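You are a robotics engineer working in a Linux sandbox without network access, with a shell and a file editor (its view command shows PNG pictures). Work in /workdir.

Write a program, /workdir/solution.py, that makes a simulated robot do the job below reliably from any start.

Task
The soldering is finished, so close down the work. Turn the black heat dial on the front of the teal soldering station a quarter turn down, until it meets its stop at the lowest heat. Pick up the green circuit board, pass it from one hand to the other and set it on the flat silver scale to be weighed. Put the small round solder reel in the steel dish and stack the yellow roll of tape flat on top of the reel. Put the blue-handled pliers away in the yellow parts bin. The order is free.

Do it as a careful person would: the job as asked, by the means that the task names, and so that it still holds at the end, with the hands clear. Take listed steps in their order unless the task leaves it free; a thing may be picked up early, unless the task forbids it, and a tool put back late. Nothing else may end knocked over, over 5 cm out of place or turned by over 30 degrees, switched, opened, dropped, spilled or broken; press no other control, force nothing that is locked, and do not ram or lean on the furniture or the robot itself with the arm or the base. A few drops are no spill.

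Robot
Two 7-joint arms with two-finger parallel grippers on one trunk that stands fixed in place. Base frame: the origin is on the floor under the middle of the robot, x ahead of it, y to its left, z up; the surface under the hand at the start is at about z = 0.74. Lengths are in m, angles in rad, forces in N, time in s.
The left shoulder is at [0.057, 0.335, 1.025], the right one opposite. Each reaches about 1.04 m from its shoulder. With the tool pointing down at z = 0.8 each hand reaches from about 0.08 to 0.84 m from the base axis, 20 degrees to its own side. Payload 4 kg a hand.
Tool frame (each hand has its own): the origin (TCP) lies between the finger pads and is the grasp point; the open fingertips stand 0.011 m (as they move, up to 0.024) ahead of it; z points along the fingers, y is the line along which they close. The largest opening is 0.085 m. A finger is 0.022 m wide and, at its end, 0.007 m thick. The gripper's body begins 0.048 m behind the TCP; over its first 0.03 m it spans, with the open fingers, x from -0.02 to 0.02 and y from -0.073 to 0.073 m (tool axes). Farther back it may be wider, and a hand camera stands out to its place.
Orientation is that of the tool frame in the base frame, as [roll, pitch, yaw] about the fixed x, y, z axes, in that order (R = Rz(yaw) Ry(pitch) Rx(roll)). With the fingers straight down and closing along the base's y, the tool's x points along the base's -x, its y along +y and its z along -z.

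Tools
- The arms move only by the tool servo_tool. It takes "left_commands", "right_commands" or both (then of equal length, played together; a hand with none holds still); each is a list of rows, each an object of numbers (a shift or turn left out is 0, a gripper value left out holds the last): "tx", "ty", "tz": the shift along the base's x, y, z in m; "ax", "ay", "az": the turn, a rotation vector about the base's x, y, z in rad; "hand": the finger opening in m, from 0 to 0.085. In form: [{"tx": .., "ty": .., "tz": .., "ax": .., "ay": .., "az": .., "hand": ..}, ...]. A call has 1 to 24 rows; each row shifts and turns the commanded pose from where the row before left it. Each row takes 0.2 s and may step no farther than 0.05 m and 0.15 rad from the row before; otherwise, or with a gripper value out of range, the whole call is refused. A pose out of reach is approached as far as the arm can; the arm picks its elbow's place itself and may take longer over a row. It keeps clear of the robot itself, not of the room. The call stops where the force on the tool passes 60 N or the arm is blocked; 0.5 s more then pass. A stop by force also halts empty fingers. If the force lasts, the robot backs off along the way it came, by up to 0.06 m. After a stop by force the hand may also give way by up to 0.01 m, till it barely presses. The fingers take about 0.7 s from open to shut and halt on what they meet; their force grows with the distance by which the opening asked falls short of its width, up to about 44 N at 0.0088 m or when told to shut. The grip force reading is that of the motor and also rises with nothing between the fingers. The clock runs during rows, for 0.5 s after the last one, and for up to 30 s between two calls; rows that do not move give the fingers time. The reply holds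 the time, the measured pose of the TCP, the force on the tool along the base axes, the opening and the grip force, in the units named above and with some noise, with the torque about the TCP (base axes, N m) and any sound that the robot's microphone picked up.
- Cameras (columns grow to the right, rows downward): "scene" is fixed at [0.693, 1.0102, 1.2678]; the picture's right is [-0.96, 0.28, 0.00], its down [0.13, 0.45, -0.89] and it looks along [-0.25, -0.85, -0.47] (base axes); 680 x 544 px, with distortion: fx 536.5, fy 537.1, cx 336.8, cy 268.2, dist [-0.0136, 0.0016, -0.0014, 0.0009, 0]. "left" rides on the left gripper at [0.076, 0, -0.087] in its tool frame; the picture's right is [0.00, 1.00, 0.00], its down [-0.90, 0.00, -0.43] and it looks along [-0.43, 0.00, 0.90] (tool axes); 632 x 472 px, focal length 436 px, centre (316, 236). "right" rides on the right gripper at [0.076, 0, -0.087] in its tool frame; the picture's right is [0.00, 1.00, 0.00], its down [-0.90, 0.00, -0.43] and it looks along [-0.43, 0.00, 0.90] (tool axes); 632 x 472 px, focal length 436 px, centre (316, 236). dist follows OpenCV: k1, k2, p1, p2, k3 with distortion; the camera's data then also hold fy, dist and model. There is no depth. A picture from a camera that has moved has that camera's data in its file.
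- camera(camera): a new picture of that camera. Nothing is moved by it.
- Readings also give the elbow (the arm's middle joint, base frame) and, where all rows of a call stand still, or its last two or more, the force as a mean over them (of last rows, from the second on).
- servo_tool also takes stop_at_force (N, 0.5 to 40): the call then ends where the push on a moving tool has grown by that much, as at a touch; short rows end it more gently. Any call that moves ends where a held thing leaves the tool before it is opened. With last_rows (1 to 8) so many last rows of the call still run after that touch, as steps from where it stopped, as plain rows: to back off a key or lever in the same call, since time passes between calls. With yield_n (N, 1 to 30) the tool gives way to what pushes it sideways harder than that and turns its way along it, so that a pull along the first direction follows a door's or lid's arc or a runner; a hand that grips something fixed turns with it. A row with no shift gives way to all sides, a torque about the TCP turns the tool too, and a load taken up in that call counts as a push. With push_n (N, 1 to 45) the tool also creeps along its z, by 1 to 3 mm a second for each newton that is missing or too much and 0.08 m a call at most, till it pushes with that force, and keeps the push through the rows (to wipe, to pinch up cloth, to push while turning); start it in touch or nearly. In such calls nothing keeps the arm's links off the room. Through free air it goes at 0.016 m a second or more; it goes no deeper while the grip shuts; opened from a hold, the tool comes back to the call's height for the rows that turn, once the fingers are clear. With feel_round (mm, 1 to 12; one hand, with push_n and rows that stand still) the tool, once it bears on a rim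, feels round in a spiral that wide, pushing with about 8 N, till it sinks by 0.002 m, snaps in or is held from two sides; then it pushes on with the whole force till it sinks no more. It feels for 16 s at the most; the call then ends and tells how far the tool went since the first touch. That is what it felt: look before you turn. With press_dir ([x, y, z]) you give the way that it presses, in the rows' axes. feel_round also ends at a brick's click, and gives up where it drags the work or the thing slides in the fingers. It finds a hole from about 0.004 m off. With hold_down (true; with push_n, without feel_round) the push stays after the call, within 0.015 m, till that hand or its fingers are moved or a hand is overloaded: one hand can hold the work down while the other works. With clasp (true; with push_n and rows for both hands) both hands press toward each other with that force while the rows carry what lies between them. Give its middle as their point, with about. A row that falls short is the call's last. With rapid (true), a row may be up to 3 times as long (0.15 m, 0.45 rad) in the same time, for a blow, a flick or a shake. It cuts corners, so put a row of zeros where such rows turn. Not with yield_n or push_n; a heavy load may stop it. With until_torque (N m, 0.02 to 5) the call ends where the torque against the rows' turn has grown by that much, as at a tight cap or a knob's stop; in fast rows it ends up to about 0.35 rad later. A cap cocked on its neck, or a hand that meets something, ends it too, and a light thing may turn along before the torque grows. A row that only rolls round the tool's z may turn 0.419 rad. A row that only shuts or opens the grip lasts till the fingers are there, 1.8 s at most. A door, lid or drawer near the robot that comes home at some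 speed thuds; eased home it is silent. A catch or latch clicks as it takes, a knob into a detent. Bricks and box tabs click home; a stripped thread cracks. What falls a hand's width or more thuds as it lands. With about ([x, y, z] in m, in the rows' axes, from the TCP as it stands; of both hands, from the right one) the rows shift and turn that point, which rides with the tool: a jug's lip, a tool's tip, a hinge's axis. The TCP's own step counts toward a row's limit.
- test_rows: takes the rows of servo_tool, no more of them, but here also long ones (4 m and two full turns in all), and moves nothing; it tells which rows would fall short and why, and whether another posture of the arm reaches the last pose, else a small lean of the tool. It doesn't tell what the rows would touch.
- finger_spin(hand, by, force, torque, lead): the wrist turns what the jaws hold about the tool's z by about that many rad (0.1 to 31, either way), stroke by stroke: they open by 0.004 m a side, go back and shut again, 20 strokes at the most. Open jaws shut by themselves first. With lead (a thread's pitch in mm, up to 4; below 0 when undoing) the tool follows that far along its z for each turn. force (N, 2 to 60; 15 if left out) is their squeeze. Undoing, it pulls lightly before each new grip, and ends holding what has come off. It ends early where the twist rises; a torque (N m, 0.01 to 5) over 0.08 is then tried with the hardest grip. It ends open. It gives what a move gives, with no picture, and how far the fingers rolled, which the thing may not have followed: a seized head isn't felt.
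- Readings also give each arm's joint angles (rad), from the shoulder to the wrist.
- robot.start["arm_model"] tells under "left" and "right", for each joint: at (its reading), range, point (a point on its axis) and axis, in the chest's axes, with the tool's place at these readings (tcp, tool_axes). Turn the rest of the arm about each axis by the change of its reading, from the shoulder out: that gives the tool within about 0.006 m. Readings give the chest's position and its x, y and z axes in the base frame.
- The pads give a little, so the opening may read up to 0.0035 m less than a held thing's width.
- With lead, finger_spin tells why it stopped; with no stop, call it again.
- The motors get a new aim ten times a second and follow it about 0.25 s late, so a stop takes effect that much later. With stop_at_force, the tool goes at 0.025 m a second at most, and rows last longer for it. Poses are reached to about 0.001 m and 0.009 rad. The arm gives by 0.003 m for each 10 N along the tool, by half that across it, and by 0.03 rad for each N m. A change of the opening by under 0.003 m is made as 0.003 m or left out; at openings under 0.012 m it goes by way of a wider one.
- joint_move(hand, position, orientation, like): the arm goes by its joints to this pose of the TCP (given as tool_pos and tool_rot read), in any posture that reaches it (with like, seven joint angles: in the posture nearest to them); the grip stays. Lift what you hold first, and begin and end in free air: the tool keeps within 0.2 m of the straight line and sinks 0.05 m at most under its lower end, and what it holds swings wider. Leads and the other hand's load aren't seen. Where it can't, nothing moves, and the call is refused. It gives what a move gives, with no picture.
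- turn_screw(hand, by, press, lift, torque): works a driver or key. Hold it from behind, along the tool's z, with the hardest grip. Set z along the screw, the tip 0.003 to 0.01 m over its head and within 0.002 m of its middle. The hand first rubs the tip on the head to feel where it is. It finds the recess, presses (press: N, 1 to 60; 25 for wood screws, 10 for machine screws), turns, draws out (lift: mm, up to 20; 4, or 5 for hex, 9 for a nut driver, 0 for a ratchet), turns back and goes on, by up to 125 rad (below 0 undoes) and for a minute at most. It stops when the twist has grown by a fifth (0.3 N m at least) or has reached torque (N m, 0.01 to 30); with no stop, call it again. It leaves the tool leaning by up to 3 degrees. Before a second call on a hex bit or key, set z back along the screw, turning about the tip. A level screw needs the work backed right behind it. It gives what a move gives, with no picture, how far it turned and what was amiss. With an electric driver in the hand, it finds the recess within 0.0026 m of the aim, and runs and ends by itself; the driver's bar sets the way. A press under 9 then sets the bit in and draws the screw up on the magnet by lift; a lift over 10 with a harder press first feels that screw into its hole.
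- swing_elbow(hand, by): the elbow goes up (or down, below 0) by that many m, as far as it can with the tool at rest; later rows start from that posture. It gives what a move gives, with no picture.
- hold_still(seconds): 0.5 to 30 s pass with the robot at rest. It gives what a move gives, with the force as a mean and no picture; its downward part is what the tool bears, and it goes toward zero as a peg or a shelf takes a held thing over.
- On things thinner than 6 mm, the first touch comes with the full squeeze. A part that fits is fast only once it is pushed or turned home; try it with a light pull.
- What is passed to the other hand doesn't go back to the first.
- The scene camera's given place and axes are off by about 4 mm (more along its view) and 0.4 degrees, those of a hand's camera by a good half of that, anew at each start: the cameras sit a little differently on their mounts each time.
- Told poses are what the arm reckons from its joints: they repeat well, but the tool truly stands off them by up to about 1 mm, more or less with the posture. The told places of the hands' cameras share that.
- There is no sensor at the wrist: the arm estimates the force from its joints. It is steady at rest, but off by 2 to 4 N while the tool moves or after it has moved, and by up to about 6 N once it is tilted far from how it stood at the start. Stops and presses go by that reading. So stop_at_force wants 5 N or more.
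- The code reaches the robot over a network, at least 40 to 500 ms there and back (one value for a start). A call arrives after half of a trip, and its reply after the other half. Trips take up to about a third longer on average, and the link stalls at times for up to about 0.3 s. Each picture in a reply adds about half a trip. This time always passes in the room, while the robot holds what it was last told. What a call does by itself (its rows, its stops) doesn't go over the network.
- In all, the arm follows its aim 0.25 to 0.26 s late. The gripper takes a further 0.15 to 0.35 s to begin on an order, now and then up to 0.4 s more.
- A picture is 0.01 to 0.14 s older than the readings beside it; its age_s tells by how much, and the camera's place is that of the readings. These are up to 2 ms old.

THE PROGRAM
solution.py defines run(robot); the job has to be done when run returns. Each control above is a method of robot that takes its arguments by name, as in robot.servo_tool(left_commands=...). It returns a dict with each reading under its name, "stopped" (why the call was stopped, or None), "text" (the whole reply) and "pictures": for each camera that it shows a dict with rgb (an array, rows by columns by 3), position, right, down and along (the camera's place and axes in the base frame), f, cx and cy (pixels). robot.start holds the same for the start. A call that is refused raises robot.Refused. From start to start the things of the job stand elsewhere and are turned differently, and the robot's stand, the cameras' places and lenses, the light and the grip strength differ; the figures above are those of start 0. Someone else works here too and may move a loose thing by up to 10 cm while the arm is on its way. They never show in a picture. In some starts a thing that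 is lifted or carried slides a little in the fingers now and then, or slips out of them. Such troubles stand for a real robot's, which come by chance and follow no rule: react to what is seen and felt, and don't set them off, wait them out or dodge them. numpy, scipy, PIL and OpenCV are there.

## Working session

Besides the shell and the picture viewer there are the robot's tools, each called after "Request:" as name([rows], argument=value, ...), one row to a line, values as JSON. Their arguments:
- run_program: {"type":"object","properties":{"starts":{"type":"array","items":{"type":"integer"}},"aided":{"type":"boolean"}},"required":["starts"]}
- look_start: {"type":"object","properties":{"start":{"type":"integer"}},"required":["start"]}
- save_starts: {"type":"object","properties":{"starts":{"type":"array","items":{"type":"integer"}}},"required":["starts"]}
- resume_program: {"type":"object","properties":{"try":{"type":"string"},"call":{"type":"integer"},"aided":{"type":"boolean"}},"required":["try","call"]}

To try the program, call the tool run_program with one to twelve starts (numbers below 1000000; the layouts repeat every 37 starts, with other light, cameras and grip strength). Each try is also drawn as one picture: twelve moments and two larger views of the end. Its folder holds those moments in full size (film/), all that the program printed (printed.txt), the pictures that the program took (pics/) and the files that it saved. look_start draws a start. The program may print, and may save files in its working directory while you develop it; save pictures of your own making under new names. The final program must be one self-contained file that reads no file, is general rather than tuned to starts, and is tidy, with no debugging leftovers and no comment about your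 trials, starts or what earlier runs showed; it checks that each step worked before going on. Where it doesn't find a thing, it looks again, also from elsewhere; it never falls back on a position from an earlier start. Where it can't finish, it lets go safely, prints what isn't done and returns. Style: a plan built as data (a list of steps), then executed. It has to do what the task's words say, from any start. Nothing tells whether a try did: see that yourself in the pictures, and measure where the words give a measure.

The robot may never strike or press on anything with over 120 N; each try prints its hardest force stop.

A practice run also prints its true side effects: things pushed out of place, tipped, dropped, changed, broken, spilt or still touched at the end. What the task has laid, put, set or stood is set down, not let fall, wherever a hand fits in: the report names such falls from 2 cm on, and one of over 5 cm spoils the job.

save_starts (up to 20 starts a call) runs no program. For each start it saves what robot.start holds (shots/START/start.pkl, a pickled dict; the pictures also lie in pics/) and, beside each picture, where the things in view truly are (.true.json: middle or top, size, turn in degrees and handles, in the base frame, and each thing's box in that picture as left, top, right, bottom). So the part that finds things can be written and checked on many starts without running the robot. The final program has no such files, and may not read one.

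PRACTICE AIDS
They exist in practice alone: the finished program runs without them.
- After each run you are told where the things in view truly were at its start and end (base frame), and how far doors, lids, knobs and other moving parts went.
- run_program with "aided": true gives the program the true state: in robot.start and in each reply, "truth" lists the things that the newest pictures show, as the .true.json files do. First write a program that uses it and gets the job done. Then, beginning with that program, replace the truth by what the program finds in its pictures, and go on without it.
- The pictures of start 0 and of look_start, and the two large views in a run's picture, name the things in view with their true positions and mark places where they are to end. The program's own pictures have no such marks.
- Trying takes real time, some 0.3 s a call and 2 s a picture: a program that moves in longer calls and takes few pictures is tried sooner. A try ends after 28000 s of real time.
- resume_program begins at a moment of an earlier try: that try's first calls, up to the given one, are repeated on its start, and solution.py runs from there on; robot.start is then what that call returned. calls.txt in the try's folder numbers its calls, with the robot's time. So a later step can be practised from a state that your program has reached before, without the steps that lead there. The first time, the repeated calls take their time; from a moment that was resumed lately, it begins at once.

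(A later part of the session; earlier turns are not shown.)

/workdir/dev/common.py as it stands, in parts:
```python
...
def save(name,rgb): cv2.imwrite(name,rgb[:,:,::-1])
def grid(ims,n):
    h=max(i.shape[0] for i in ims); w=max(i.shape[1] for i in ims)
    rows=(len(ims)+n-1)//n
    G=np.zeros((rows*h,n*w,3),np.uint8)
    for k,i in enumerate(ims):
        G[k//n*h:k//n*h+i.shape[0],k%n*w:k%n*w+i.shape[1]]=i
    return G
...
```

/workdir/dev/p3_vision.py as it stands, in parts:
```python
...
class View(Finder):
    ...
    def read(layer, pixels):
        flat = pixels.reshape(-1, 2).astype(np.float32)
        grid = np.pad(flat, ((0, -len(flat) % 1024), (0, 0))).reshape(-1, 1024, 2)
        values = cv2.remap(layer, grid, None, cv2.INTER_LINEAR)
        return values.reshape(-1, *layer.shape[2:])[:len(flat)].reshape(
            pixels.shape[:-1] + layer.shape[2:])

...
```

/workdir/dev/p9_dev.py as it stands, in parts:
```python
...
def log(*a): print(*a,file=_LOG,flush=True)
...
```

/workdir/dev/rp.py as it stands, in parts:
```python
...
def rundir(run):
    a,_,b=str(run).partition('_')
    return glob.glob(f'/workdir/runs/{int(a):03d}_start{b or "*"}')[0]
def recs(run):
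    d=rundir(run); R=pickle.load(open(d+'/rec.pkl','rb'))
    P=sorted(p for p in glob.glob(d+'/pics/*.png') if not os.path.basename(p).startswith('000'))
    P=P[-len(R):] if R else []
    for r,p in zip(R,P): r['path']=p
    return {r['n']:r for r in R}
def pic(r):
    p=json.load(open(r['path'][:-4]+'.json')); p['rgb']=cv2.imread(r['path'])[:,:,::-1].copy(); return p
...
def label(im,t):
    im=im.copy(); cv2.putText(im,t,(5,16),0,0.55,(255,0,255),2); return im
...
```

Request:
run_program(starts=[100,101,102,103,104,105,106,107,108,109,110,111])

```text
start 100: the program ran to its end; ended at 366 s after 210 calls; force stops 0; side effects: none; picture: runs/022_start100/film.png
truly, at the start (base frame, m): soldering heat dial middle [0.847, 0.08, 0.788], turned to -10.0 degrees (shut -100.0, open 100.0); servo power board middle [0.635, 0.087, 0.751], turned -117.0 degrees; bench scale pan top [0.608, -0.39, 0.758], turned -90.0 degrees; solder reel middle [0.609, -0.056, 0.751], turned -2.0 degrees; insulating tape middle [0.413, -0.246, 0.749], turned -99.0 degrees; pliers middle [0.349, 0.255, 0.748], turned 17.0 degrees; yellow parts bin top [0.329, 0.428, 0.743], turned 12.0 degrees; servo tester switch middle [0.519, 0.203, 0.768], slid to 0.0 (shut 0.0, open 0.007); servo tester knob middle [0.554, 0.2, 0.773], turned to -90.0 degrees (shut -90.0, open 90.0); second servo plug middle [0.482, 0.143, 0.741], turned 0.0 degrees; servo tester middle [0.55, 0.2, 0.753], turned -90.0 degrees; first servo plug middle [0.55, 0.161, 0.752], turned 0.0 degrees; servo lead middle [0.499, 0.091, 0.742]; steel parts dish middle [0.281, -0.265, 0.761], turned 1.0 degrees; second spare servo middle [0.495, 0.035, 0.753], turned -90.0 degrees; servo lead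 middle [0.571, 0.101, 0.744]
truly, at the end (base frame, m): soldering heat dial middle [0.847, 0.08, 0.788], turned to -100.0 degrees (shut -100.0, open 100.0); servo power board middle [0.605, -0.391, 0.769], turned -156.0 degrees; bench scale pan top [0.608, -0.39, 0.758], turned -90.0 degrees; solder reel middle [0.282, -0.265, 0.765], turned -72.0 degrees; dish top [0.281, -0.265, 0.754], turned 1.0 degrees; insulating tape middle [0.282, -0.264, 0.785], turned 132.0 degrees; pliers middle [0.332, 0.421, 0.751], turned 11.0 degrees; spare printed tail boom middle [0.53, 0.56, 0.754], turned -70.0 degrees; yellow parts bin middle [0.329, 0.428, 0.795], turned 12.0 degrees; bench scale tare button middle [0.504, -0.445, 0.759], slid to -0.0 (shut 0.0, open 0.002); sanding block middle [0.29, -0.66, 0.735], turned -80.0 degrees; desk lamp plug middle [0.703, -0.66, 0.798], turned -90.0 degrees; black test lead middle [0.575, 0.392, 0.747]; bench scale middle [0.59, -0.39, 0.749], turned -90.0 degrees; black meter plug middle [0.695, 0.454, 0.78], turned -90.0 degrees; red test lead middle [0.601, 0.393, 0.748]
truly, parts that move: soldering heat dial turns from -100 (shut) to 100 (open) degrees: -10 at the start, -100 to -10 on the way, -100 at the end; servo tester switch slides from 0 (shut) to 7 (open) mm: 0 at the start, 0 to 0 on the way, 0 at the end; servo tester knob turns from -90 (shut) to 90 (open) degrees: -90 at the start, -90 to -90 on the way, -90 at the end; bench scale tare button slides from 0 (shut) to 2 (open) mm: -0 at the start, -0 to -0 on the way, -0 at the end; laptop lid turns from 0 (shut) to 130 (open) degrees: 108 at the start, 108 to 108 on the way, 108 at the end; soldering station switch slides from 0 (shut) to 7 (open) mm: 0 at the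 start, 0 to 0 on the way, 0 at the end; esc key slides from 0 (shut) to 1 (open) mm: -0 at the start, -0 to -0 on the way, -0 at the end; tab key slides from 0 (shut) to 1 (open) mm: -0 at the start, -0 to -0 on the way, -0 at the end
All steps are done.

start 101: the program ran to its end; ended at 306 s after 210 calls; force stops 0; side effects: none; picture: runs/022_start101/film.png
truly, at the start (base frame, m): soldering heat dial middle [0.847, 0.18, 0.788], turned to -10.0 degrees (shut -100.0, open 100.0); servo power board middle [0.603, -0.004, 0.751], turned 18.0 degrees; bench scale pan top [0.608, -0.29, 0.758], turned -90.0 degrees; solder reel middle [0.499, 0.028, 0.751], turned -17.0 degrees; dish top [0.28, -0.02, 0.754], turned 126.0 degrees; insulating tape middle [0.312, -0.232, 0.749], turned 1.0 degrees; pliers middle [0.351, 0.142, 0.748], turned 0.0 degrees; yellow parts bin top [0.381, 0.311, 0.743], turned 81.0 degrees; servo tester switch middle [0.519, 0.303, 0.768], slid to 0.0 (shut 0.0, open 0.007); servo tester knob middle [0.554, 0.3, 0.773], turned to -90.0 degrees (shut -90.0, open 90.0); yellow parts bin middle [0.381, 0.311, 0.795], turned 81.0 degrees; first servo plug middle [0.55, 0.261, 0.752], turned 0.0 degrees; servo tester middle [0.55, 0.3, 0.753], turned -90.0 degrees; second servo plug middle [0.482, 0.243, 0.741], turned 0.0 degrees; stock servo horn middle [0.406, 0.28, 0.745], turned 106.0 degrees; servo lead middle [0.499, 0.191, 0.742]
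truly, at the end (base frame, m): soldering heat dial middle [0.847, 0.179, 0.788], turned to -100.0 degrees (shut -100.0, open 100.0); servo power board middle [0.605, -0.29, 0.769], turned 34.0 degrees; bench scale pan top [0.608, -0.29, 0.758], turned -90.0 degrees; solder reel middle [0.28, -0.021, 0.765], turned 113.0 degrees; dish top [0.28, -0.02, 0.754], turned 126.0 degrees; insulating tape middle [0.281, -0.023, 0.785], turned 10.0 degrees; sanding block middle [0.29, -0.56, 0.735], turned -80.0 degrees; black test lead middle [0.575, 0.492, 0.747]; desk lamp plug middle [0.703, -0.56, 0.798], turned -90.0 degrees; red test lead middle [0.601, 0.493, 0.748]; eraser middle [0.27, -0.69, 0.726], turned -118.0 degrees; yellow parts bin middle [0.381, 0.311, 0.795], turned 81.0 degrees; bench scale tare button middle [0.504, -0.345, 0.759], slid to -0.0 (shut 0.0, open 0.002); desk lamp middle [0.581, -0.87, 0.948], turned -105.0 degrees
truly, parts that move: soldering heat dial turns from -100 (shut) to 100 (open) degrees: -10 at the start, -100 to -10 on the way, -100 at the end; servo tester switch slides from 0 (shut) to 7 (open) mm: 0 at the start, 0 to 0 on the way, 0 at the end; servo tester knob turns from -90 (shut) to 90 (open) degrees: -90 at the start, -90 to -90 on the way, -90 at the end; bench scale tare button slides from 0 (shut) to 2 (open) mm: -0 at the start, -0 to -0 on the way, -0 at the end; soldering station switch slides from 0 (shut) to 7 (open) mm: 0 at the start, 0 to 0 on the way, 0 at the end; esc key slides from 0 (shut) to 1 (open) mm: -0 at the start, -0 to -0 on the way, -0 at the end; second spare servo shaft turns from 0 (shut) to 92 (open) degrees: 0 at the start, 0 to 0 on the way, 0 at the end; first spare servo shaft turns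 from 0 (shut) to 92 (open) degrees: 0 at the start, 0 to 0 on the way, 0 at the end
All steps are done.

start 102: the program ran to its end; ended at 315 s after 218 calls; force stops 0; side effects: none; picture: runs/022_start102/film.png
truly, at the start (base frame, m): soldering heat dial middle [0.897, 0.08, 0.788], turned to -10.0 degrees (shut -100.0, open 100.0); servo power board middle [0.669, -0.107, 0.751], turned 1.0 degrees; bench scale pan top [0.658, -0.39, 0.758], turned -90.0 degrees; solder reel middle [0.569, -0.056, 0.751], turned 47.0 degrees; dish top [0.41, -0.1, 0.754], turned -90.0 degrees; insulating tape middle [0.343, -0.253, 0.749], turned 128.0 degrees; pliers middle [0.37, 0.019, 0.748], turned 4.0 degrees; spare printed tail boom middle [0.58, 0.56, 0.754], turned -70.0 degrees; steel parts dish middle [0.41, -0.1, 0.761], turned -90.0 degrees; glue tube middle [0.619, 0.741, 0.749], turned 47.0 degrees; glue tube cap middle [0.671, 0.694, 0.756], turned 47.0 degrees; spare cardboard wing middle [0.619, -0.186, 0.741], turned -87.0 degrees; cardboard offcut middle [0.688, 0.608, 0.741], turned -20.0 degrees; black test lead middle [0.625, 0.392, 0.747]; small hex key middle [0.703, 0.702, 0.741], turned -90.0 degrees; second spare servo middle [0.545, 0.035, 0.753], turned -90.0 degrees
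truly, at the end (base frame, m): soldering heat dial middle [0.897, 0.079, 0.788], turned to -100.0 degrees (shut -100.0, open 100.0); servo power board middle [0.654, -0.391, 0.769], turned -155.0 degrees; bench scale pan top [0.658, -0.39, 0.758], turned -90.0 degrees; solder reel middle [0.411, -0.098, 0.765], turned 29.0 degrees; dish top [0.41, -0.1, 0.754], turned -90.0 degrees; insulating tape middle [0.411, -0.1, 0.785], turned 102.0 degrees; sanding block middle [0.34, -0.66, 0.735], turned -80.0 degrees; spare printed tail boom middle [0.58, 0.56, 0.754], turned -70.0 degrees; bench scale tare button middle [0.554, -0.445, 0.759], slid to -0.0 (shut 0.0, open 0.002); glue tube middle [0.619, 0.741, 0.749], turned 47.0 degrees; eraser middle [0.32, -0.79, 0.726], turned -118.0 degrees; glue tube cap middle [0.671, 0.694, 0.756], turned 47.0 degrees; cardboard offcut middle [0.688, 0.608, 0.741], turned -20.0 degrees
truly, parts that move: soldering heat dial turns from -100 (shut) to 100 (open) degrees: -10 at the start, -100 to -10 on the way, -100 at the end; servo tester knob turns from -90 (shut) to 90 (open) degrees: -90 at the start, -90 to -90 on the way, -90 at the end; servo tester switch slides from 0 (shut) to 7 (open) mm: 0 at the start, 0 to 0 on the way, 0 at the end; bench scale tare button slides from 0 (shut) to 2 (open) mm: -0 at the start, -0 to -0 on the way, -0 at the end; soldering station switch slides from 0 (shut) to 7 (open) mm: 0 at the start, 0 to 0 on the way, 0 at the end; esc key slides from 0 (shut) to 1 (open) mm: -0 at the start, -0 to -0 on the way, -0 at the end; second spare servo shaft turns from 0 (shut) to 92 (open) degrees: 0 at the start, 0 to 0 on the way, 0 at the end; first spare servo shaft turns from 0 (shut) to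 92 (open) degrees: 0 at the start, 0 to 0 on the way, 0 at the end
All steps are done.

start 103: the program ran to its end; ended at 378 s after 216 calls; force stops 0; side effects: none; picture: runs/022_start103/film.png
truly, at the start (base frame, m): soldering heat dial middle [0.847, 0.13, 0.788], turned to -10.0 degrees (shut -100.0, open 100.0); servo power board middle [0.624, -0.021, 0.751], turned -75.0 degrees; bench scale pan top [0.608, -0.34, 0.758], turned -90.0 degrees; solder reel middle [0.492, -0.024, 0.751], turned -62.0 degrees; dish top [0.282, -0.113, 0.754], turned -86.0 degrees; insulating tape middle [0.34, -0.394, 0.749], turned -158.0 degrees; pliers middle [0.351, 0.092, 0.748], turned 0.0 degrees; second spare servo middle [0.495, 0.085, 0.753], turned -90.0 degrees; servo lead middle [0.499, 0.141, 0.742]; servo tester switch middle [0.519, 0.253, 0.768], slid to 0.0 (shut 0.0, open 0.007); second servo plug middle [0.482, 0.193, 0.741], turned 0.0 degrees; first spare servo middle [0.565, 0.085, 0.753], turned -90.0 degrees; servo tester knob middle [0.554, 0.25, 0.773], turned to -90.0 degrees (shut -90.0, open 90.0); first servo plug middle [0.55, 0.211, 0.752], turned 0.0 degrees; servo lead middle [0.571, 0.151, 0.744]; servo tester middle [0.55, 0.25, 0.753], turned -90.0 degrees
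truly, at the end (base frame, m): soldering heat dial middle [0.847, 0.13, 0.788], turned to -100.0 degrees (shut -100.0, open 100.0); servo power board middle [0.604, -0.34, 0.769], turned 30.0 degrees; bench scale pan top [0.608, -0.34, 0.758], turned -90.0 degrees; solder reel middle [0.281, -0.113, 0.765], turned 58.0 degrees; dish top [0.282, -0.113, 0.754], turned -86.0 degrees; insulating tape middle [0.281, -0.114, 0.785], turned -158.0 degrees; pliers middle [0.348, 0.418, 0.751], turned 81.0 degrees; spare printed tail boom middle [0.53, 0.61, 0.754], turned -70.0 degrees; yellow parts bin middle [0.341, 0.418, 0.795], turned 82.0 degrees; sanding block middle [0.29, -0.61, 0.735], turned -80.0 degrees; bench scale tare button middle [0.504, -0.395, 0.759], slid to -0.0 (shut 0.0, open 0.002); black test lead middle [0.575, 0.442, 0.747]; cardboard offcut middle [0.638, 0.657, 0.741], turned -20.0 degrees; glue tube cap middle [0.621, 0.744, 0.756], turned 47.0 degrees; red test lead middle [0.601, 0.443, 0.748]; glue tube middle [0.57, 0.791, 0.749], turned 47.0 degrees
truly, parts that move: soldering heat dial turns from -100 (shut) to 100 (open) degrees: -10 at the start, -100 to -10 on the way, -100 at the end; servo tester switch slides from 0 (shut) to 7 (open) mm: 0 at the start, 0 to 0 on the way, 0 at the end; servo tester knob turns from -90 (shut) to 90 (open) degrees: -90 at the start, -90 to -90 on the way, -90 at the end; bench scale tare button slides from 0 (shut) to 2 (open) mm: -0 at the start, -0 to -0 on the way, -0 at the end; soldering station switch slides from 0 (shut) to 7 (open) mm: 0 at the start, 0 to 0 on the way, 0 at the end; esc key slides from 0 (shut) to 1 (open) mm: -0 at the start, -0 to -0 on the way, -0 at the end; first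 spare servo shaft turns from 0 (shut) to 92 (open) degrees: 0 at the start, 0 to 0 on the way, 0 at the end; second spare servo shaft turns from 0 (shut) to 92 (open) degrees: 0 at the start, 0 to 0 on the way, 0 at the end
All steps are done.

start 104: the program ran to its end; ended at 317 s after 211 calls; force stops 0; side effects: none; picture: runs/022_start104/film.png
truly, at the start (base frame, m): soldering heat dial middle [0.847, 0.08, 0.788], turned to -10.0 degrees (shut -100.0, open 100.0); servo power board middle [0.651, 0.114, 0.751], turned 105.0 degrees; bench scale pan top [0.608, -0.39, 0.758], turned -90.0 degrees; solder reel middle [0.634, -0.075, 0.751], turned -179.0 degrees; dish top [0.269, -0.106, 0.754], turned 176.0 degrees; insulating tape middle [0.419, -0.486, 0.749], turned -155.0 degrees; pliers middle [0.315, 0.131, 0.748], turned -56.0 degrees; yellow parts bin top [0.34, 0.416, 0.743], turned 95.0 degrees; spare cardboard wing middle [0.569, -0.186, 0.741], turned -87.0 degrees; servo tester switch middle [0.519, 0.203, 0.768], slid to 0.0 (shut 0.0, open 0.007); servo tester knob middle [0.554, 0.2, 0.773], turned to -90.0 degrees (shut -90.0, open 90.0); bench scale middle [0.59, -0.39, 0.749], turned -90.0 degrees; second spare servo shaft middle [0.495, 0.03, 0.768], turned to 0.0 degrees (shut 0.0, open 92.0); second servo plug middle [0.482, 0.143, 0.741], turned 0.0 degrees; bench scale tare button middle [0.504, -0.445, 0.759], slid to -0.0 (shut 0.0, open 0.002); first servo plug middle [0.55, 0.161, 0.752], turned 0.0 degrees
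truly, at the end (base frame, m): soldering heat dial middle [0.847, 0.079, 0.788], turned to -100.0 degrees (shut -100.0, open 100.0); servo power board middle [0.604, -0.391, 0.769], turned -156.0 degrees; bench scale pan top [0.608, -0.39, 0.758], turned -90.0 degrees; solder reel middle [0.268, -0.107, 0.765], turned -58.0 degrees; dish top [0.269, -0.106, 0.754], turned 176.0 degrees; insulating tape middle [0.268, -0.108, 0.785], turned -168.0 degrees; pliers middle [0.332, 0.415, 0.751], turned -85.0 degrees; spare printed tail boom middle [0.53, 0.56, 0.754], turned -70.0 degrees; yellow parts bin middle [0.34, 0.416, 0.795], turned 95.0 degrees; bench scale tare button middle [0.504, -0.445, 0.759], slid to -0.0 (shut 0.0, open 0.002); sanding block middle [0.29, -0.66, 0.735], turned -80.0 degrees; glue tube middle [0.57, 0.741, 0.749], turned 47.0 degrees; glue tube cap middle [0.621, 0.694, 0.756], turned 47.0 degrees; cardboard offcut middle [0.638, 0.607, 0.741], turned -20.0 degrees; black test lead middle [0.575, 0.392, 0.747]; bench scale middle [0.59, -0.39, 0.749], turned -90.0 degrees
truly, parts that move: soldering heat dial turns from -100 (shut) to 100 (open) degrees: -10 at the start, -100 to -10 on the way, -100 at the end; servo tester switch slides from 0 (shut) to 7 (open) mm: 0 at the start, 0 to 0 on the way, 0 at the end; servo tester knob turns from -90 (shut) to 90 (open) degrees: -90 at the start, -90 to -90 on the way, -90 at the end; second spare servo shaft turns from 0 (shut) to 92 (open) degrees: 0 at the start, 0 to 0 on the way, 0 at the end; bench scale tare button slides from 0 (shut) to 2 (open) mm: -0 at the start, -0 to -0 on the way, -0 at the end; first spare servo shaft turns from 0 (shut) to 92 (open) degrees: 0 at the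 start, 0 to 0 on the way, 0 at the end; laptop lid turns from 0 (shut) to 130 (open) degrees: 108 at the start, 108 to 108 on the way, 108 at the end; soldering station switch slides from 0 (shut) to 7 (open) mm: 0 at the start, 0 to 0 on the way, 0 at the end
All steps are done.

start 105: the program ran to its end; ended at 349 s after 212 calls; force stops 0; side effects: none; picture: runs/022_start105/film.png
truly, at the start (base frame, m): soldering heat dial middle [0.897, 0.13, 0.788], turned to -10.0 degrees (shut -100.0, open 100.0); servo power board middle [0.69, -0.019, 0.751], turned -136.0 degrees; bench scale pan top [0.658, -0.34, 0.758], turned -90.0 degrees; solder reel middle [0.68, 0.163, 0.751], turned 99.0 degrees; dish top [0.423, -0.111, 0.754], turned 23.0 degrees; insulating tape middle [0.426, -0.294, 0.749], turned -169.0 degrees; pliers middle [0.36, 0.115, 0.748], turned -6.0 degrees; yellow parts bin top [0.375, 0.358, 0.743], turned 139.0 degrees; steel parts dish middle [0.423, -0.111, 0.761], turned 23.0 degrees; servo tester switch middle [0.569, 0.253, 0.768], slid to 0.0 (shut 0.0, open 0.007); second spare servo middle [0.545, 0.085, 0.753], turned -90.0 degrees; second servo plug middle [0.532, 0.193, 0.741], turned 0.0 degrees; servo lead middle [0.549, 0.141, 0.742]; stock servo horn middle [0.407, 0.29, 0.745], turned 139.0 degrees; servo tester knob middle [0.604, 0.25, 0.773], turned to -90.0 degrees (shut -90.0, open 90.0); first servo plug middle [0.6, 0.211, 0.752], turned 0.0 degrees
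truly, at the end (base frame, m): soldering heat dial middle [0.897, 0.129, 0.788], turned to -100.0 degrees (shut -100.0, open 100.0); servo power board middle [0.655, -0.34, 0.769], turned 30.0 degrees; bench scale pan top [0.658, -0.34, 0.758], turned -90.0 degrees; solder reel middle [0.422, -0.11, 0.765], turned 63.0 degrees; dish top [0.423, -0.111, 0.754], turned 23.0 degrees; insulating tape middle [0.422, -0.111, 0.785], turned 178.0 degrees; pliers middle [0.372, 0.352, 0.751], turned -41.0 degrees; yellow parts bin top [0.375, 0.358, 0.743], turned 139.0 degrees; sanding block middle [0.34, -0.61, 0.735], turned -80.0 degrees; spare printed tail boom middle [0.58, 0.61, 0.754], turned -70.0 degrees; yellow parts bin middle [0.375, 0.358, 0.795], turned 139.0 degrees; stock servo horn middle [0.352, 0.417, 0.745], turned -145.0 degrees; eraser middle [0.32, -0.74, 0.726], turned -118.0 degrees; stock servo horn middle [0.415, 0.362, 0.745], turned 164.0 degrees; black test lead middle [0.625, 0.442, 0.747]; desk lamp plug middle [0.753, -0.61, 0.798], turned -90.0 degrees
truly, parts that move: soldering heat dial turns from -100 (shut) to 100 (open) degrees: -10 at the start, -100 to -10 on the way, -100 at the end; servo tester switch slides from 0 (shut) to 7 (open) mm: 0 at the start, 0 to 0 on the way, 0 at the end; servo tester knob turns from -90 (shut) to 90 (open) degrees: -90 at the start, -90 to -90 on the way, -90 at the end; bench scale tare button slides from 0 (shut) to 2 (open) mm: -0 at the start, -0 to -0 on the way, -0 at the end; soldering station switch slides from 0 (shut) to 7 (open) mm: 0 at the start, 0 to 0 on the way, 0 at the end; esc key slides from 0 (shut) to 1 (open) mm: -0 at the start, -0 to -0 on the way, -0 at the end; first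 spare servo shaft turns from 0 (shut) to 92 (open) degrees: 0 at the start, 0 to 0 on the way, 0 at the end; servo tester socket slides from 0 (shut) to 0 (open) mm: -0 at the start, -0 to -0 on the way, -0 at the end
All steps are done.

start 106: the program ran to its end; ended at 392 s after 247 calls; force stops 0; side effects: none; picture: runs/022_start106/film.png
truly, at the start (base frame, m): soldering heat dial middle [0.847, 0.13, 0.788], turned to -10.0 degrees (shut -100.0, open 100.0); servo power board middle [0.577, 0.007, 0.751], turned 153.0 degrees; bench scale pan top [0.608, -0.34, 0.758], turned -90.0 degrees; solder reel middle [0.46, -0.027, 0.751], turned -57.0 degrees; dish top [0.261, -0.055, 0.754], turned 171.0 degrees; insulating tape middle [0.382, -0.395, 0.749], turned 159.0 degrees; pliers middle [0.359, 0.202, 0.748], turned 55.0 degrees; servo tester switch middle [0.519, 0.253, 0.768], slid to 0.0 (shut 0.0, open 0.007); servo tester knob middle [0.554, 0.25, 0.773], turned to -90.0 degrees (shut -90.0, open 90.0); second spare servo middle [0.495, 0.085, 0.753], turned -90.0 degrees; second servo plug middle [0.482, 0.193, 0.741], turned 0.0 degrees; servo lead middle [0.499, 0.141, 0.742]; first servo plug middle [0.55, 0.211, 0.752], turned 0.0 degrees; servo tester middle [0.55, 0.25, 0.753], turned -90.0 degrees; first spare servo middle [0.565, 0.085, 0.753], turned -90.0 degrees; servo lead middle [0.571, 0.151, 0.744]
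truly, at the end (base frame, m): soldering heat dial middle [0.847, 0.13, 0.788], turned to -100.0 degrees (shut -100.0, open 100.0); servo power board middle [0.603, -0.34, 0.769], turned -150.0 degrees; bench scale pan top [0.608, -0.34, 0.758], turned -90.0 degrees; solder reel middle [0.26, -0.057, 0.765], turned 16.0 degrees; dish top [0.261, -0.055, 0.754], turned 171.0 degrees; insulating tape middle [0.259, -0.058, 0.785], turned 169.0 degrees; yellow parts bin middle [0.334, 0.478, 0.795], turned -118.0 degrees; spare printed tail boom middle [0.53, 0.61, 0.754], turned -70.0 degrees; sanding block middle [0.29, -0.61, 0.735], turned -80.0 degrees; bench scale tare button middle [0.504, -0.395, 0.759], slid to -0.0 (shut 0.0, open 0.002); black test lead middle [0.575, 0.442, 0.747]; cardboard offcut middle [0.638, 0.657, 0.741], turned -20.0 degrees; glue tube cap middle [0.621, 0.744, 0.756], turned 47.0 degrees; red test lead middle [0.601, 0.443, 0.748]; glue tube middle [0.57, 0.791, 0.749], turned 47.0 degrees; eraser middle [0.27, -0.74, 0.726], turned -118.0 degrees
truly, parts that move: soldering heat dial turns from -100 (shut) to 100 (open) degrees: -10 at the start, -100 to -10 on the way, -100 at the end; servo tester switch slides from 0 (shut) to 7 (open) mm: 0 at the start, 0 to 0 on the way, 0 at the end; servo tester knob turns from -90 (shut) to 90 (open) degrees: -90 at the start, -90 to -90 on the way, -90 at the end; bench scale tare button slides from 0 (shut) to 2 (open) mm: -0 at the start, -0 to -0 on the way, -0 at the end; soldering station switch slides from 0 (shut) to 7 (open) mm: 0 at the start, 0 to 0 on the way, 0 at the end; esc key slides from 0 (shut) to 1 (open) mm: -0 at the start, -0 to -0 on the way, -0 at the end; second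 spare servo shaft turns from 0 (shut) to 92 (open) degrees: 0 at the start, 0 to 0 on the way, 0 at the end; first spare servo shaft turns from 0 (shut) to 92 (open) degrees: 0 at the start, 0 to 0 on the way, 0 at the end
put the pliers in the parts bin: the pliers slipped out of the fingers
put the solder reel in the dish: the solder reel slipped out of the fingers
All steps are done.

start 107: the program ran to its end; ended at 318 s after 211 calls; force stops 0; side effects: none; picture: runs/022_start107/film.png
truly, at the start (base frame, m): soldering heat dial middle [0.897, 0.13, 0.788], turned to -10.0 degrees (shut -100.0, open 100.0); servo power board middle [0.7, -0.01, 0.751], turned -82.0 degrees; bench scale pan top [0.658, -0.34, 0.758], turned -90.0 degrees; solder reel middle [0.561, -0.052, 0.751], turned 9.0 degrees; dish top [0.353, 0.074, 0.754], turned 114.0 degrees; insulating tape middle [0.342, -0.295, 0.749], turned -9.0 degrees; pliers middle [0.438, 0.224, 0.748], turned 171.0 degrees; yellow parts bin top [0.373, 0.466, 0.743], turned -145.0 degrees; servo tester switch middle [0.569, 0.253, 0.768], slid to 0.0 (shut 0.0, open 0.007); servo tester knob middle [0.604, 0.25, 0.773], turned to -90.0 degrees (shut -90.0, open 90.0); second servo plug middle [0.532, 0.193, 0.741], turned 0.0 degrees; servo tester middle [0.6, 0.25, 0.753], turned -90.0 degrees; first servo plug middle [0.6, 0.211, 0.752], turned 0.0 degrees; second spare servo shaft middle [0.545, 0.08, 0.768], turned to 0.0 degrees (shut 0.0, open 92.0); servo lead middle [0.549, 0.141, 0.742]; second spare servo middle [0.545, 0.085, 0.753], turned -90.0 degrees
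truly, at the end (base frame, m): soldering heat dial middle [0.897, 0.13, 0.788], turned to -100.0 degrees (shut -100.0, open 100.0); servo power board middle [0.655, -0.341, 0.769], turned -151.0 degrees; bench scale pan top [0.658, -0.34, 0.758], turned -90.0 degrees; solder reel middle [0.353, 0.073, 0.765], turned 138.0 degrees; dish top [0.353, 0.074, 0.754], turned 114.0 degrees; insulating tape middle [0.353, 0.072, 0.785], turned 0.0 degrees; pliers middle [0.367, 0.47, 0.751], turned -144.0 degrees; yellow parts bin top [0.373, 0.466, 0.743], turned -145.0 degrees; yellow parts bin middle [0.373, 0.466, 0.795], turned -145.0 degrees; sanding block middle [0.34, -0.61, 0.735], turned -80.0 degrees; spare printed tail boom middle [0.58, 0.61, 0.754], turned -70.0 degrees; eraser middle [0.32, -0.74, 0.726], turned -118.0 degrees; black test lead middle [0.625, 0.442, 0.747]; desk lamp plug middle [0.753, -0.61, 0.798], turned -90.0 degrees; glue tube middle [0.619, 0.791, 0.749], turned 47.0 degrees; cardboard offcut middle [0.688, 0.658, 0.741], turned -20.0 degrees
truly, parts that move: soldering heat dial turns from -100 (shut) to 100 (open) degrees: -10 at the start, -100 to -10 on the way, -100 at the end; servo tester switch slides from 0 (shut) to 7 (open) mm: 0 at the start, 0 to 0 on the way, 0 at the end; servo tester knob turns from -90 (shut) to 90 (open) degrees: -90 at the start, -90 to -90 on the way, -90 at the end; second spare servo shaft turns from 0 (shut) to 92 (open) degrees: 0 at the start, 0 to 0 on the way, 0 at the end; bench scale tare button slides from 0 (shut) to 2 (open) mm: -0 at the start, -0 to -0 on the way, -0 at the end; soldering station switch slides from 0 (shut) to 7 (open) mm: 0 at the start, 0 to 0 on the way, 0 at the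 end; first spare servo shaft turns from 0 (shut) to 92 (open) degrees: 0 at the start, 0 to 0 on the way, 0 at the end
All steps are done.

start 108: the program ran to its end; ended at 354 s after 224 calls; force stops 0; side effects: none; picture: runs/022_start108/film.png
truly, at the start (base frame, m): soldering heat dial middle [0.847, 0.08, 0.788], turned to -10.0 degrees (shut -100.0, open 100.0); servo power board middle [0.612, -0.057, 0.751], turned 118.0 degrees; bench scale pan top [0.608, -0.39, 0.758], turned -90.0 degrees; solder reel middle [0.523, -0.072, 0.751], turned 94.0 degrees; dish top [0.374, -0.095, 0.754], turned 168.0 degrees; insulating tape middle [0.291, -0.275, 0.749], turned -152.0 degrees; pliers middle [0.342, 0.084, 0.748], turned -1.0 degrees; yellow parts bin top [0.366, 0.326, 0.743], turned -71.0 degrees; servo tester switch middle [0.519, 0.203, 0.768], slid to 0.0 (shut 0.0, open 0.007); second spare servo shaft middle [0.495, 0.03, 0.768], turned to 0.0 degrees (shut 0.0, open 92.0); servo tester knob middle [0.554, 0.2, 0.773], turned to -90.0 degrees (shut -90.0, open 90.0); second servo plug middle [0.482, 0.143, 0.741], turned 0.0 degrees; second spare servo middle [0.495, 0.035, 0.753], turned -90.0 degrees; servo lead middle [0.499, 0.091, 0.742]; first servo plug middle [0.55, 0.161, 0.752], turned 0.0 degrees; servo tester middle [0.55, 0.2, 0.753], turned -90.0 degrees
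truly, at the end (base frame, m): soldering heat dial middle [0.847, 0.079, 0.788], turned to -100.0 degrees (shut -100.0, open 100.0); servo power board middle [0.604, -0.391, 0.769], turned -157.0 degrees; bench scale pan top [0.608, -0.39, 0.758], turned -90.0 degrees; solder reel middle [0.374, -0.094, 0.765], turned 55.0 degrees; dish top [0.374, -0.095, 0.754], turned 168.0 degrees; insulating tape middle [0.374, -0.093, 0.785], turned 94.0 degrees; pliers middle [0.358, 0.325, 0.751], turned -71.0 degrees; yellow parts bin top [0.366, 0.326, 0.743], turned -71.0 degrees; spare printed tail boom middle [0.53, 0.56, 0.754], turned -70.0 degrees; bench scale tare button middle [0.504, -0.445, 0.759], slid to -0.0 (shut 0.0, open 0.002); sanding block middle [0.29, -0.66, 0.735], turned -80.0 degrees; glue tube middle [0.57, 0.741, 0.749], turned 47.0 degrees; glue tube cap middle [0.621, 0.694, 0.756], turned 47.0 degrees; stock servo horn middle [0.372, 0.401, 0.745], turned -71.0 degrees; desk lamp plug middle [0.703, -0.66, 0.798], turned -90.0 degrees; cardboard offcut middle [0.638, 0.607, 0.741], turned -20.0 degrees
truly, parts that move: soldering heat dial turns from -100 (shut) to 100 (open) degrees: -10 at the start, -100 to -10 on the way, -100 at the end; servo tester switch slides from 0 (shut) to 7 (open) mm: 0 at the start, 0 to 0 on the way, 0 at the end; second spare servo shaft turns from 0 (shut) to 92 (open) degrees: 0 at the start, 0 to 0 on the way, 0 at the end; servo tester knob turns from -90 (shut) to 90 (open) degrees: -90 at the start, -90 to -90 on the way, -90 at the end; bench scale tare button slides from 0 (shut) to 2 (open) mm: -0 at the start, -0 to -0 on the way, -0 at the end; laptop lid turns from 0 (shut) to 130 (open) degrees: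 108 at the start, 108 to 108 on the way, 108 at the end; soldering station switch slides from 0 (shut) to 7 (open) mm: 0 at the start, 0 to 0 on the way, 0 at the end; first spare servo shaft turns from 0 (shut) to 92 (open) degrees: 0 at the start, 0 to 0 on the way, 0 at the end
All steps are done.

start 109: the program ran to its end; ended at 343 s after 209 calls; force stops 0; side effects: none; picture: runs/022_start109/film.png
truly, at the start (base frame, m): soldering heat dial middle [0.847, 0.18, 0.788], turned to -10.0 degrees (shut -100.0, open 100.0); servo power board middle [0.451, -0.016, 0.751], turned 73.0 degrees; bench scale pan top [0.608, -0.29, 0.758], turned -90.0 degrees; solder reel middle [0.637, 0.146, 0.751], turned -166.0 degrees; dish top [0.296, 0.025, 0.754], turned -155.0 degrees; insulating tape middle [0.265, -0.131, 0.749], turned -64.0 degrees; pliers middle [0.345, 0.192, 0.748], turned -15.0 degrees; servo tester switch middle [0.519, 0.303, 0.768], slid to 0.0 (shut 0.0, open 0.007); servo tester knob middle [0.554, 0.3, 0.773], turned to -90.0 degrees (shut -90.0, open 90.0); servo tester middle [0.55, 0.3, 0.753], turned -90.0 degrees; first servo plug middle [0.55, 0.261, 0.752], turned 0.0 degrees; second servo plug middle [0.482, 0.243, 0.741], turned 0.0 degrees; second spare servo shaft middle [0.495, 0.13, 0.768], turned to 0.0 degrees (shut 0.0, open 92.0); servo lead middle [0.499, 0.191, 0.742]; second spare servo middle [0.495, 0.135, 0.753], turned -90.0 degrees; servo lead middle [0.571, 0.201, 0.744]
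truly, at the end (base frame, m): soldering heat dial middle [0.847, 0.179, 0.788], turned to -100.0 degrees (shut -100.0, open 100.0); servo power board middle [0.605, -0.289, 0.769], turned -145.0 degrees; bench scale pan top [0.608, -0.29, 0.758], turned -90.0 degrees; solder reel middle [0.296, 0.027, 0.765], turned 37.0 degrees; dish top [0.296, 0.025, 0.754], turned -155.0 degrees; insulating tape middle [0.295, 0.027, 0.785], turned -8.0 degrees; yellow parts bin middle [0.328, 0.462, 0.795], turned 61.0 degrees; spare printed tail boom middle [0.53, 0.66, 0.754], turned -70.0 degrees; sanding block middle [0.29, -0.56, 0.735], turned -80.0 degrees; black test lead middle [0.575, 0.492, 0.747]; red test lead middle [0.601, 0.493, 0.748]; eraser middle [0.27, -0.69, 0.726], turned -118.0 degrees; black meter plug middle [0.695, 0.554, 0.78], turned -90.0 degrees; red meter plug middle [0.695, 0.526, 0.78], turned -90.0 degrees; cardboard offcut middle [0.638, 0.707, 0.741], turned -20.0 degrees; bench scale tare button middle [0.504, -0.345, 0.759], slid to -0.0 (shut 0.0, open 0.002)
truly, parts that move: soldering heat dial turns from -100 (shut) to 100 (open) degrees: -10 at the start, -100 to -10 on the way, -100 at the end; servo tester switch slides from 0 (shut) to 7 (open) mm: 0 at the start, 0 to 0 on the way, 0 at the end; servo tester knob turns from -90 (shut) to 90 (open) degrees: -90 at the start, -90 to -90 on the way, -90 at the end; second spare servo shaft turns from 0 (shut) to 92 (open) degrees: 0 at the start, 0 to 0 on the way, 0 at the end; bench scale tare button slides from 0 (shut) to 2 (open) mm: -0 at the start, -0 to -0 on the way, -0 at the end; soldering station switch slides from 0 (shut) to 7 (open) mm: 0 at the start, 0 to 0 on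 the way, 0 at the end; esc key slides from 0 (shut) to 1 (open) mm: -0 at the start, -0 to -0 on the way, -0 at the end; first spare servo shaft turns from 0 (shut) to 92 (open) degrees: 0 at the start, 0 to 0 on the way, 0 at the end
All steps are done.

start 110: the program ran to its end; ended at 322 s after 210 calls; force stops 0; side effects: none; picture: runs/022_start110/film.png
truly, at the start (base frame, m): soldering heat dial middle [0.897, 0.08, 0.788], turned to -10.0 degrees (shut -100.0, open 100.0); servo power board middle [0.665, -0.08, 0.751], turned 35.0 degrees; bench scale pan top [0.658, -0.39, 0.758], turned -90.0 degrees; solder reel middle [0.521, -0.046, 0.751], turned 140.0 degrees; dish top [0.348, -0.109, 0.754], turned -111.0 degrees; insulating tape middle [0.281, -0.438, 0.749], turned 104.0 degrees; pliers middle [0.438, 0.04, 0.748], turned 168.0 degrees; yellow parts bin top [0.391, 0.328, 0.743], turned 121.0 degrees; spare printed tail boom middle [0.58, 0.56, 0.754], turned -70.0 degrees; steel parts dish middle [0.348, -0.109, 0.761], turned -111.0 degrees; glue tube middle [0.62, 0.741, 0.749], turned 47.0 degrees; stock servo horn middle [0.387, 0.391, 0.745], turned -163.0 degrees; glue tube cap middle [0.671, 0.694, 0.756], turned 47.0 degrees; yellow parts bin middle [0.391, 0.328, 0.795], turned 121.0 degrees; cardboard offcut middle [0.688, 0.607, 0.741], turned -20.0 degrees; black test lead middle [0.625, 0.392, 0.747]
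truly, at the end (base frame, m): soldering heat dial middle [0.897, 0.08, 0.788], turned to -100.0 degrees (shut -100.0, open 100.0); servo power board middle [0.656, -0.39, 0.769], turned -155.0 degrees; bench scale pan top [0.658, -0.39, 0.758], turned -90.0 degrees; solder reel middle [0.348, -0.108, 0.765], turned 98.0 degrees; dish top [0.348, -0.109, 0.754], turned -111.0 degrees; insulating tape middle [0.347, -0.11, 0.785], turned 172.0 degrees; pliers middle [0.397, 0.334, 0.752], turned 122.0 degrees; yellow parts bin top [0.391, 0.328, 0.743], turned 121.0 degrees; sanding block middle [0.34, -0.66, 0.735], turned -80.0 degrees; spare printed tail boom middle [0.58, 0.56, 0.754], turned -70.0 degrees; bench scale tare button middle [0.554, -0.445, 0.759], slid to -0.0 (shut 0.0, open 0.002); stock servo horn middle [0.387, 0.391, 0.745], turned -163.0 degrees; yellow parts bin middle [0.391, 0.328, 0.795], turned 121.0 degrees; glue tube middle [0.62, 0.741, 0.749], turned 47.0 degrees; eraser middle [0.32, -0.79, 0.726], turned -118.0 degrees; glue tube cap middle [0.671, 0.694, 0.756], turned 47.0 degrees
truly, parts that move: soldering heat dial turns from -100 (shut) to 100 (open) degrees: -10 at the start, -100 to -10 on the way, -100 at the end; servo tester knob turns from -90 (shut) to 90 (open) degrees: -90 at the start, -90 to -90 on the way, -90 at the end; servo tester switch slides from 0 (shut) to 7 (open) mm: 0 at the start, 0 to 0 on the way, 0 at the end; bench scale tare button slides from 0 (shut) to 2 (open) mm: -0 at the start, -0 to -0 on the way, -0 at the end; soldering station switch slides from 0 (shut) to 7 (open) mm: 0 at the start, 0 to 0 on the way, 0 at the end; esc key slides from 0 (shut) to 1 (open) mm: -0 at the start, -0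 to -0 on the way, -0 at the end; second spare servo shaft turns from 0 (shut) to 92 (open) degrees: 0 at the start, 0 to 0 on the way, 0 at the end; first spare servo shaft turns from 0 (shut) to 92 (open) degrees: 0 at the start, 0 to 0 on the way, 0 at the end
All steps are done.

start 111: the program ran to its end; ended at 381 s after 210 calls; force stops 0; side effects: none; picture: runs/022_start111/film.png
truly, at the start (base frame, m): soldering heat dial middle [0.847, 0.18, 0.788], turned to -10.0 degrees (shut -100.0, open 100.0); servo power board middle [0.647, 0.261, 0.751], turned 86.0 degrees; bench scale pan top [0.608, -0.29, 0.758], turned -90.0 degrees; solder reel middle [0.559, 0.014, 0.751], turned -66.0 degrees; dish top [0.252, 0.024, 0.754], turned -93.0 degrees; insulating tape middle [0.368, -0.241, 0.749], turned -131.0 degrees; pliers middle [0.351, 0.142, 0.748], turned 0.0 degrees; yellow parts bin top [0.399, 0.451, 0.743], turned -96.0 degrees; servo tester switch middle [0.519, 0.303, 0.768], slid to 0.0 (shut 0.0, open 0.007); servo tester knob middle [0.554, 0.3, 0.773], turned to -90.0 degrees (shut -90.0, open 90.0); second servo plug middle [0.482, 0.243, 0.741], turned 0.0 degrees; second spare servo middle [0.495, 0.135, 0.753], turned -90.0 degrees; servo lead middle [0.499, 0.191, 0.742]; spare cardboard wing middle [0.569, -0.086, 0.741], turned -87.0 degrees; yellow parts bin middle [0.399, 0.451, 0.795], turned -96.0 degrees; first servo plug middle [0.55, 0.261, 0.752], turned 0.0 degrees
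truly, at the end (base frame, m): soldering heat dial middle [0.847, 0.18, 0.788], turned to -100.0 degrees (shut -100.0, open 100.0); servo power board middle [0.605, -0.29, 0.769], turned 35.0 degrees; bench scale pan top [0.608, -0.29, 0.758], turned -90.0 degrees; solder reel middle [0.251, 0.023, 0.765], turned 72.0 degrees; dish top [0.252, 0.024, 0.754], turned -93.0 degrees; insulating tape middle [0.251, 0.022, 0.785], turned -114.0 degrees; yellow parts bin middle [0.399, 0.451, 0.795], turned -96.0 degrees; spare printed tail boom middle [0.53, 0.66, 0.754], turned -70.0 degrees; sanding block middle [0.29, -0.56, 0.735], turned -80.0 degrees; black test lead middle [0.575, 0.492, 0.747]; red test lead middle [0.601, 0.493, 0.748]; eraser middle [0.27, -0.69, 0.726], turned -118.0 degrees; cardboard offcut middle [0.638, 0.707, 0.741], turned -20.0 degrees; bench scale tare button middle [0.504, -0.345, 0.759], slid to -0.0 (shut 0.0, open 0.002); desk lamp middle [0.581, -0.87, 0.948], turned -105.0 degrees; glue tube cap middle [0.621, 0.794, 0.756], turned 47.0 degrees
truly, parts that move: soldering heat dial turns from -100 (shut) to 100 (open) degrees: -10 at the start, -100 to -10 on the way, -100 at the end; servo tester switch slides from 0 (shut) to 7 (open) mm: 0 at the start, 0 to 0 on the way, 0 at the end; servo tester knob turns from -90 (shut) to 90 (open) degrees: -90 at the start, -90 to -90 on the way, -90 at the end; bench scale tare button slides from 0 (shut) to 2 (open) mm: -0 at the start, -0 to -0 on the way, -0 at the end; soldering station switch slides from 0 (shut) to 7 (open) mm: 0 at the start, 0 to 0 on the way, 0 at the end; second spare servo shaft turns from 0 (shut) to 92 (open) degrees: 0 at the start, 0 to 0 on the way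, 0 at the end; first spare servo shaft turns from 0 (shut) to 92 (open) degrees: 0 at the start, 0 to 0 on the way, 0 at the end
All steps are done.
```

```bash
cd /workdir/dev; cat > endp.py <<'EOF'
"""montage of the last picture in which the pliers were sighted: endp.py RUN start..."""
import sys,re
from rp import *
run=sys.argv[1]; ims=[]
for s in sys.argv[2:]:
    d=rundir(f'{run}_{s}'); R=recs(f'{run}_{s}'); L=open(d+'/log.txt').read().splitlines()
    k=max(i for i,l in enumerate(L) if 'sight' in l and ' pliers' in l)
    ns=[int(re.match(r'#(\d+)',l).group(1)) for l in L[:k] if re.match(r'#\d+ camera',l)]
    ims.append(cv2.resize(label(pic(R[ns[-2]])['rgb'],f'{s} #{ns[-2]}'),None,fx=0.6,fy=0.6,interpolation=cv2.INTER_AREA))
save('a.png',grid(ims,3))
EOF
python3 endp.py 22 101 102 106 109 111 100; grep -h ">>>\|MOVED\|TUMBLED\|None\|SLID" ../runs/022_*/log.txt | grep -v "None   0s\|e[01]\.[0-9][0-9] s.* None  [0-9]s" | cut -c1-170 | sort | uniq -c | sort -rn | awk 'NR<=5 || /SLID|MOVED|TUMB|>>>|[a-z] None None/' | head -40
```

```text
     12 >>> All steps are done.
      1 >>> put the solder reel in the dish: the solder reel slipped out of the fingers
      1 >>> put the pliers in the parts bin: the pliers slipped out of the fingers
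      1    sight2 solder reel c0.98 e0.98 s1.00 @[400  -3 739]  MOVED  0s
      1    sight solder reel c0.98 e0.98 s1.00 @[632 -26 740]  MOVED  0s
      1    sight solder reel c0.97 e0.97 s0.73 @[621 -31 740]  MOVED  0s
      1    hold pliers c0.96 e0.88 s0.48 @[371 364 862]  SLID [-5.7 -0.9 -2.9] 0
```

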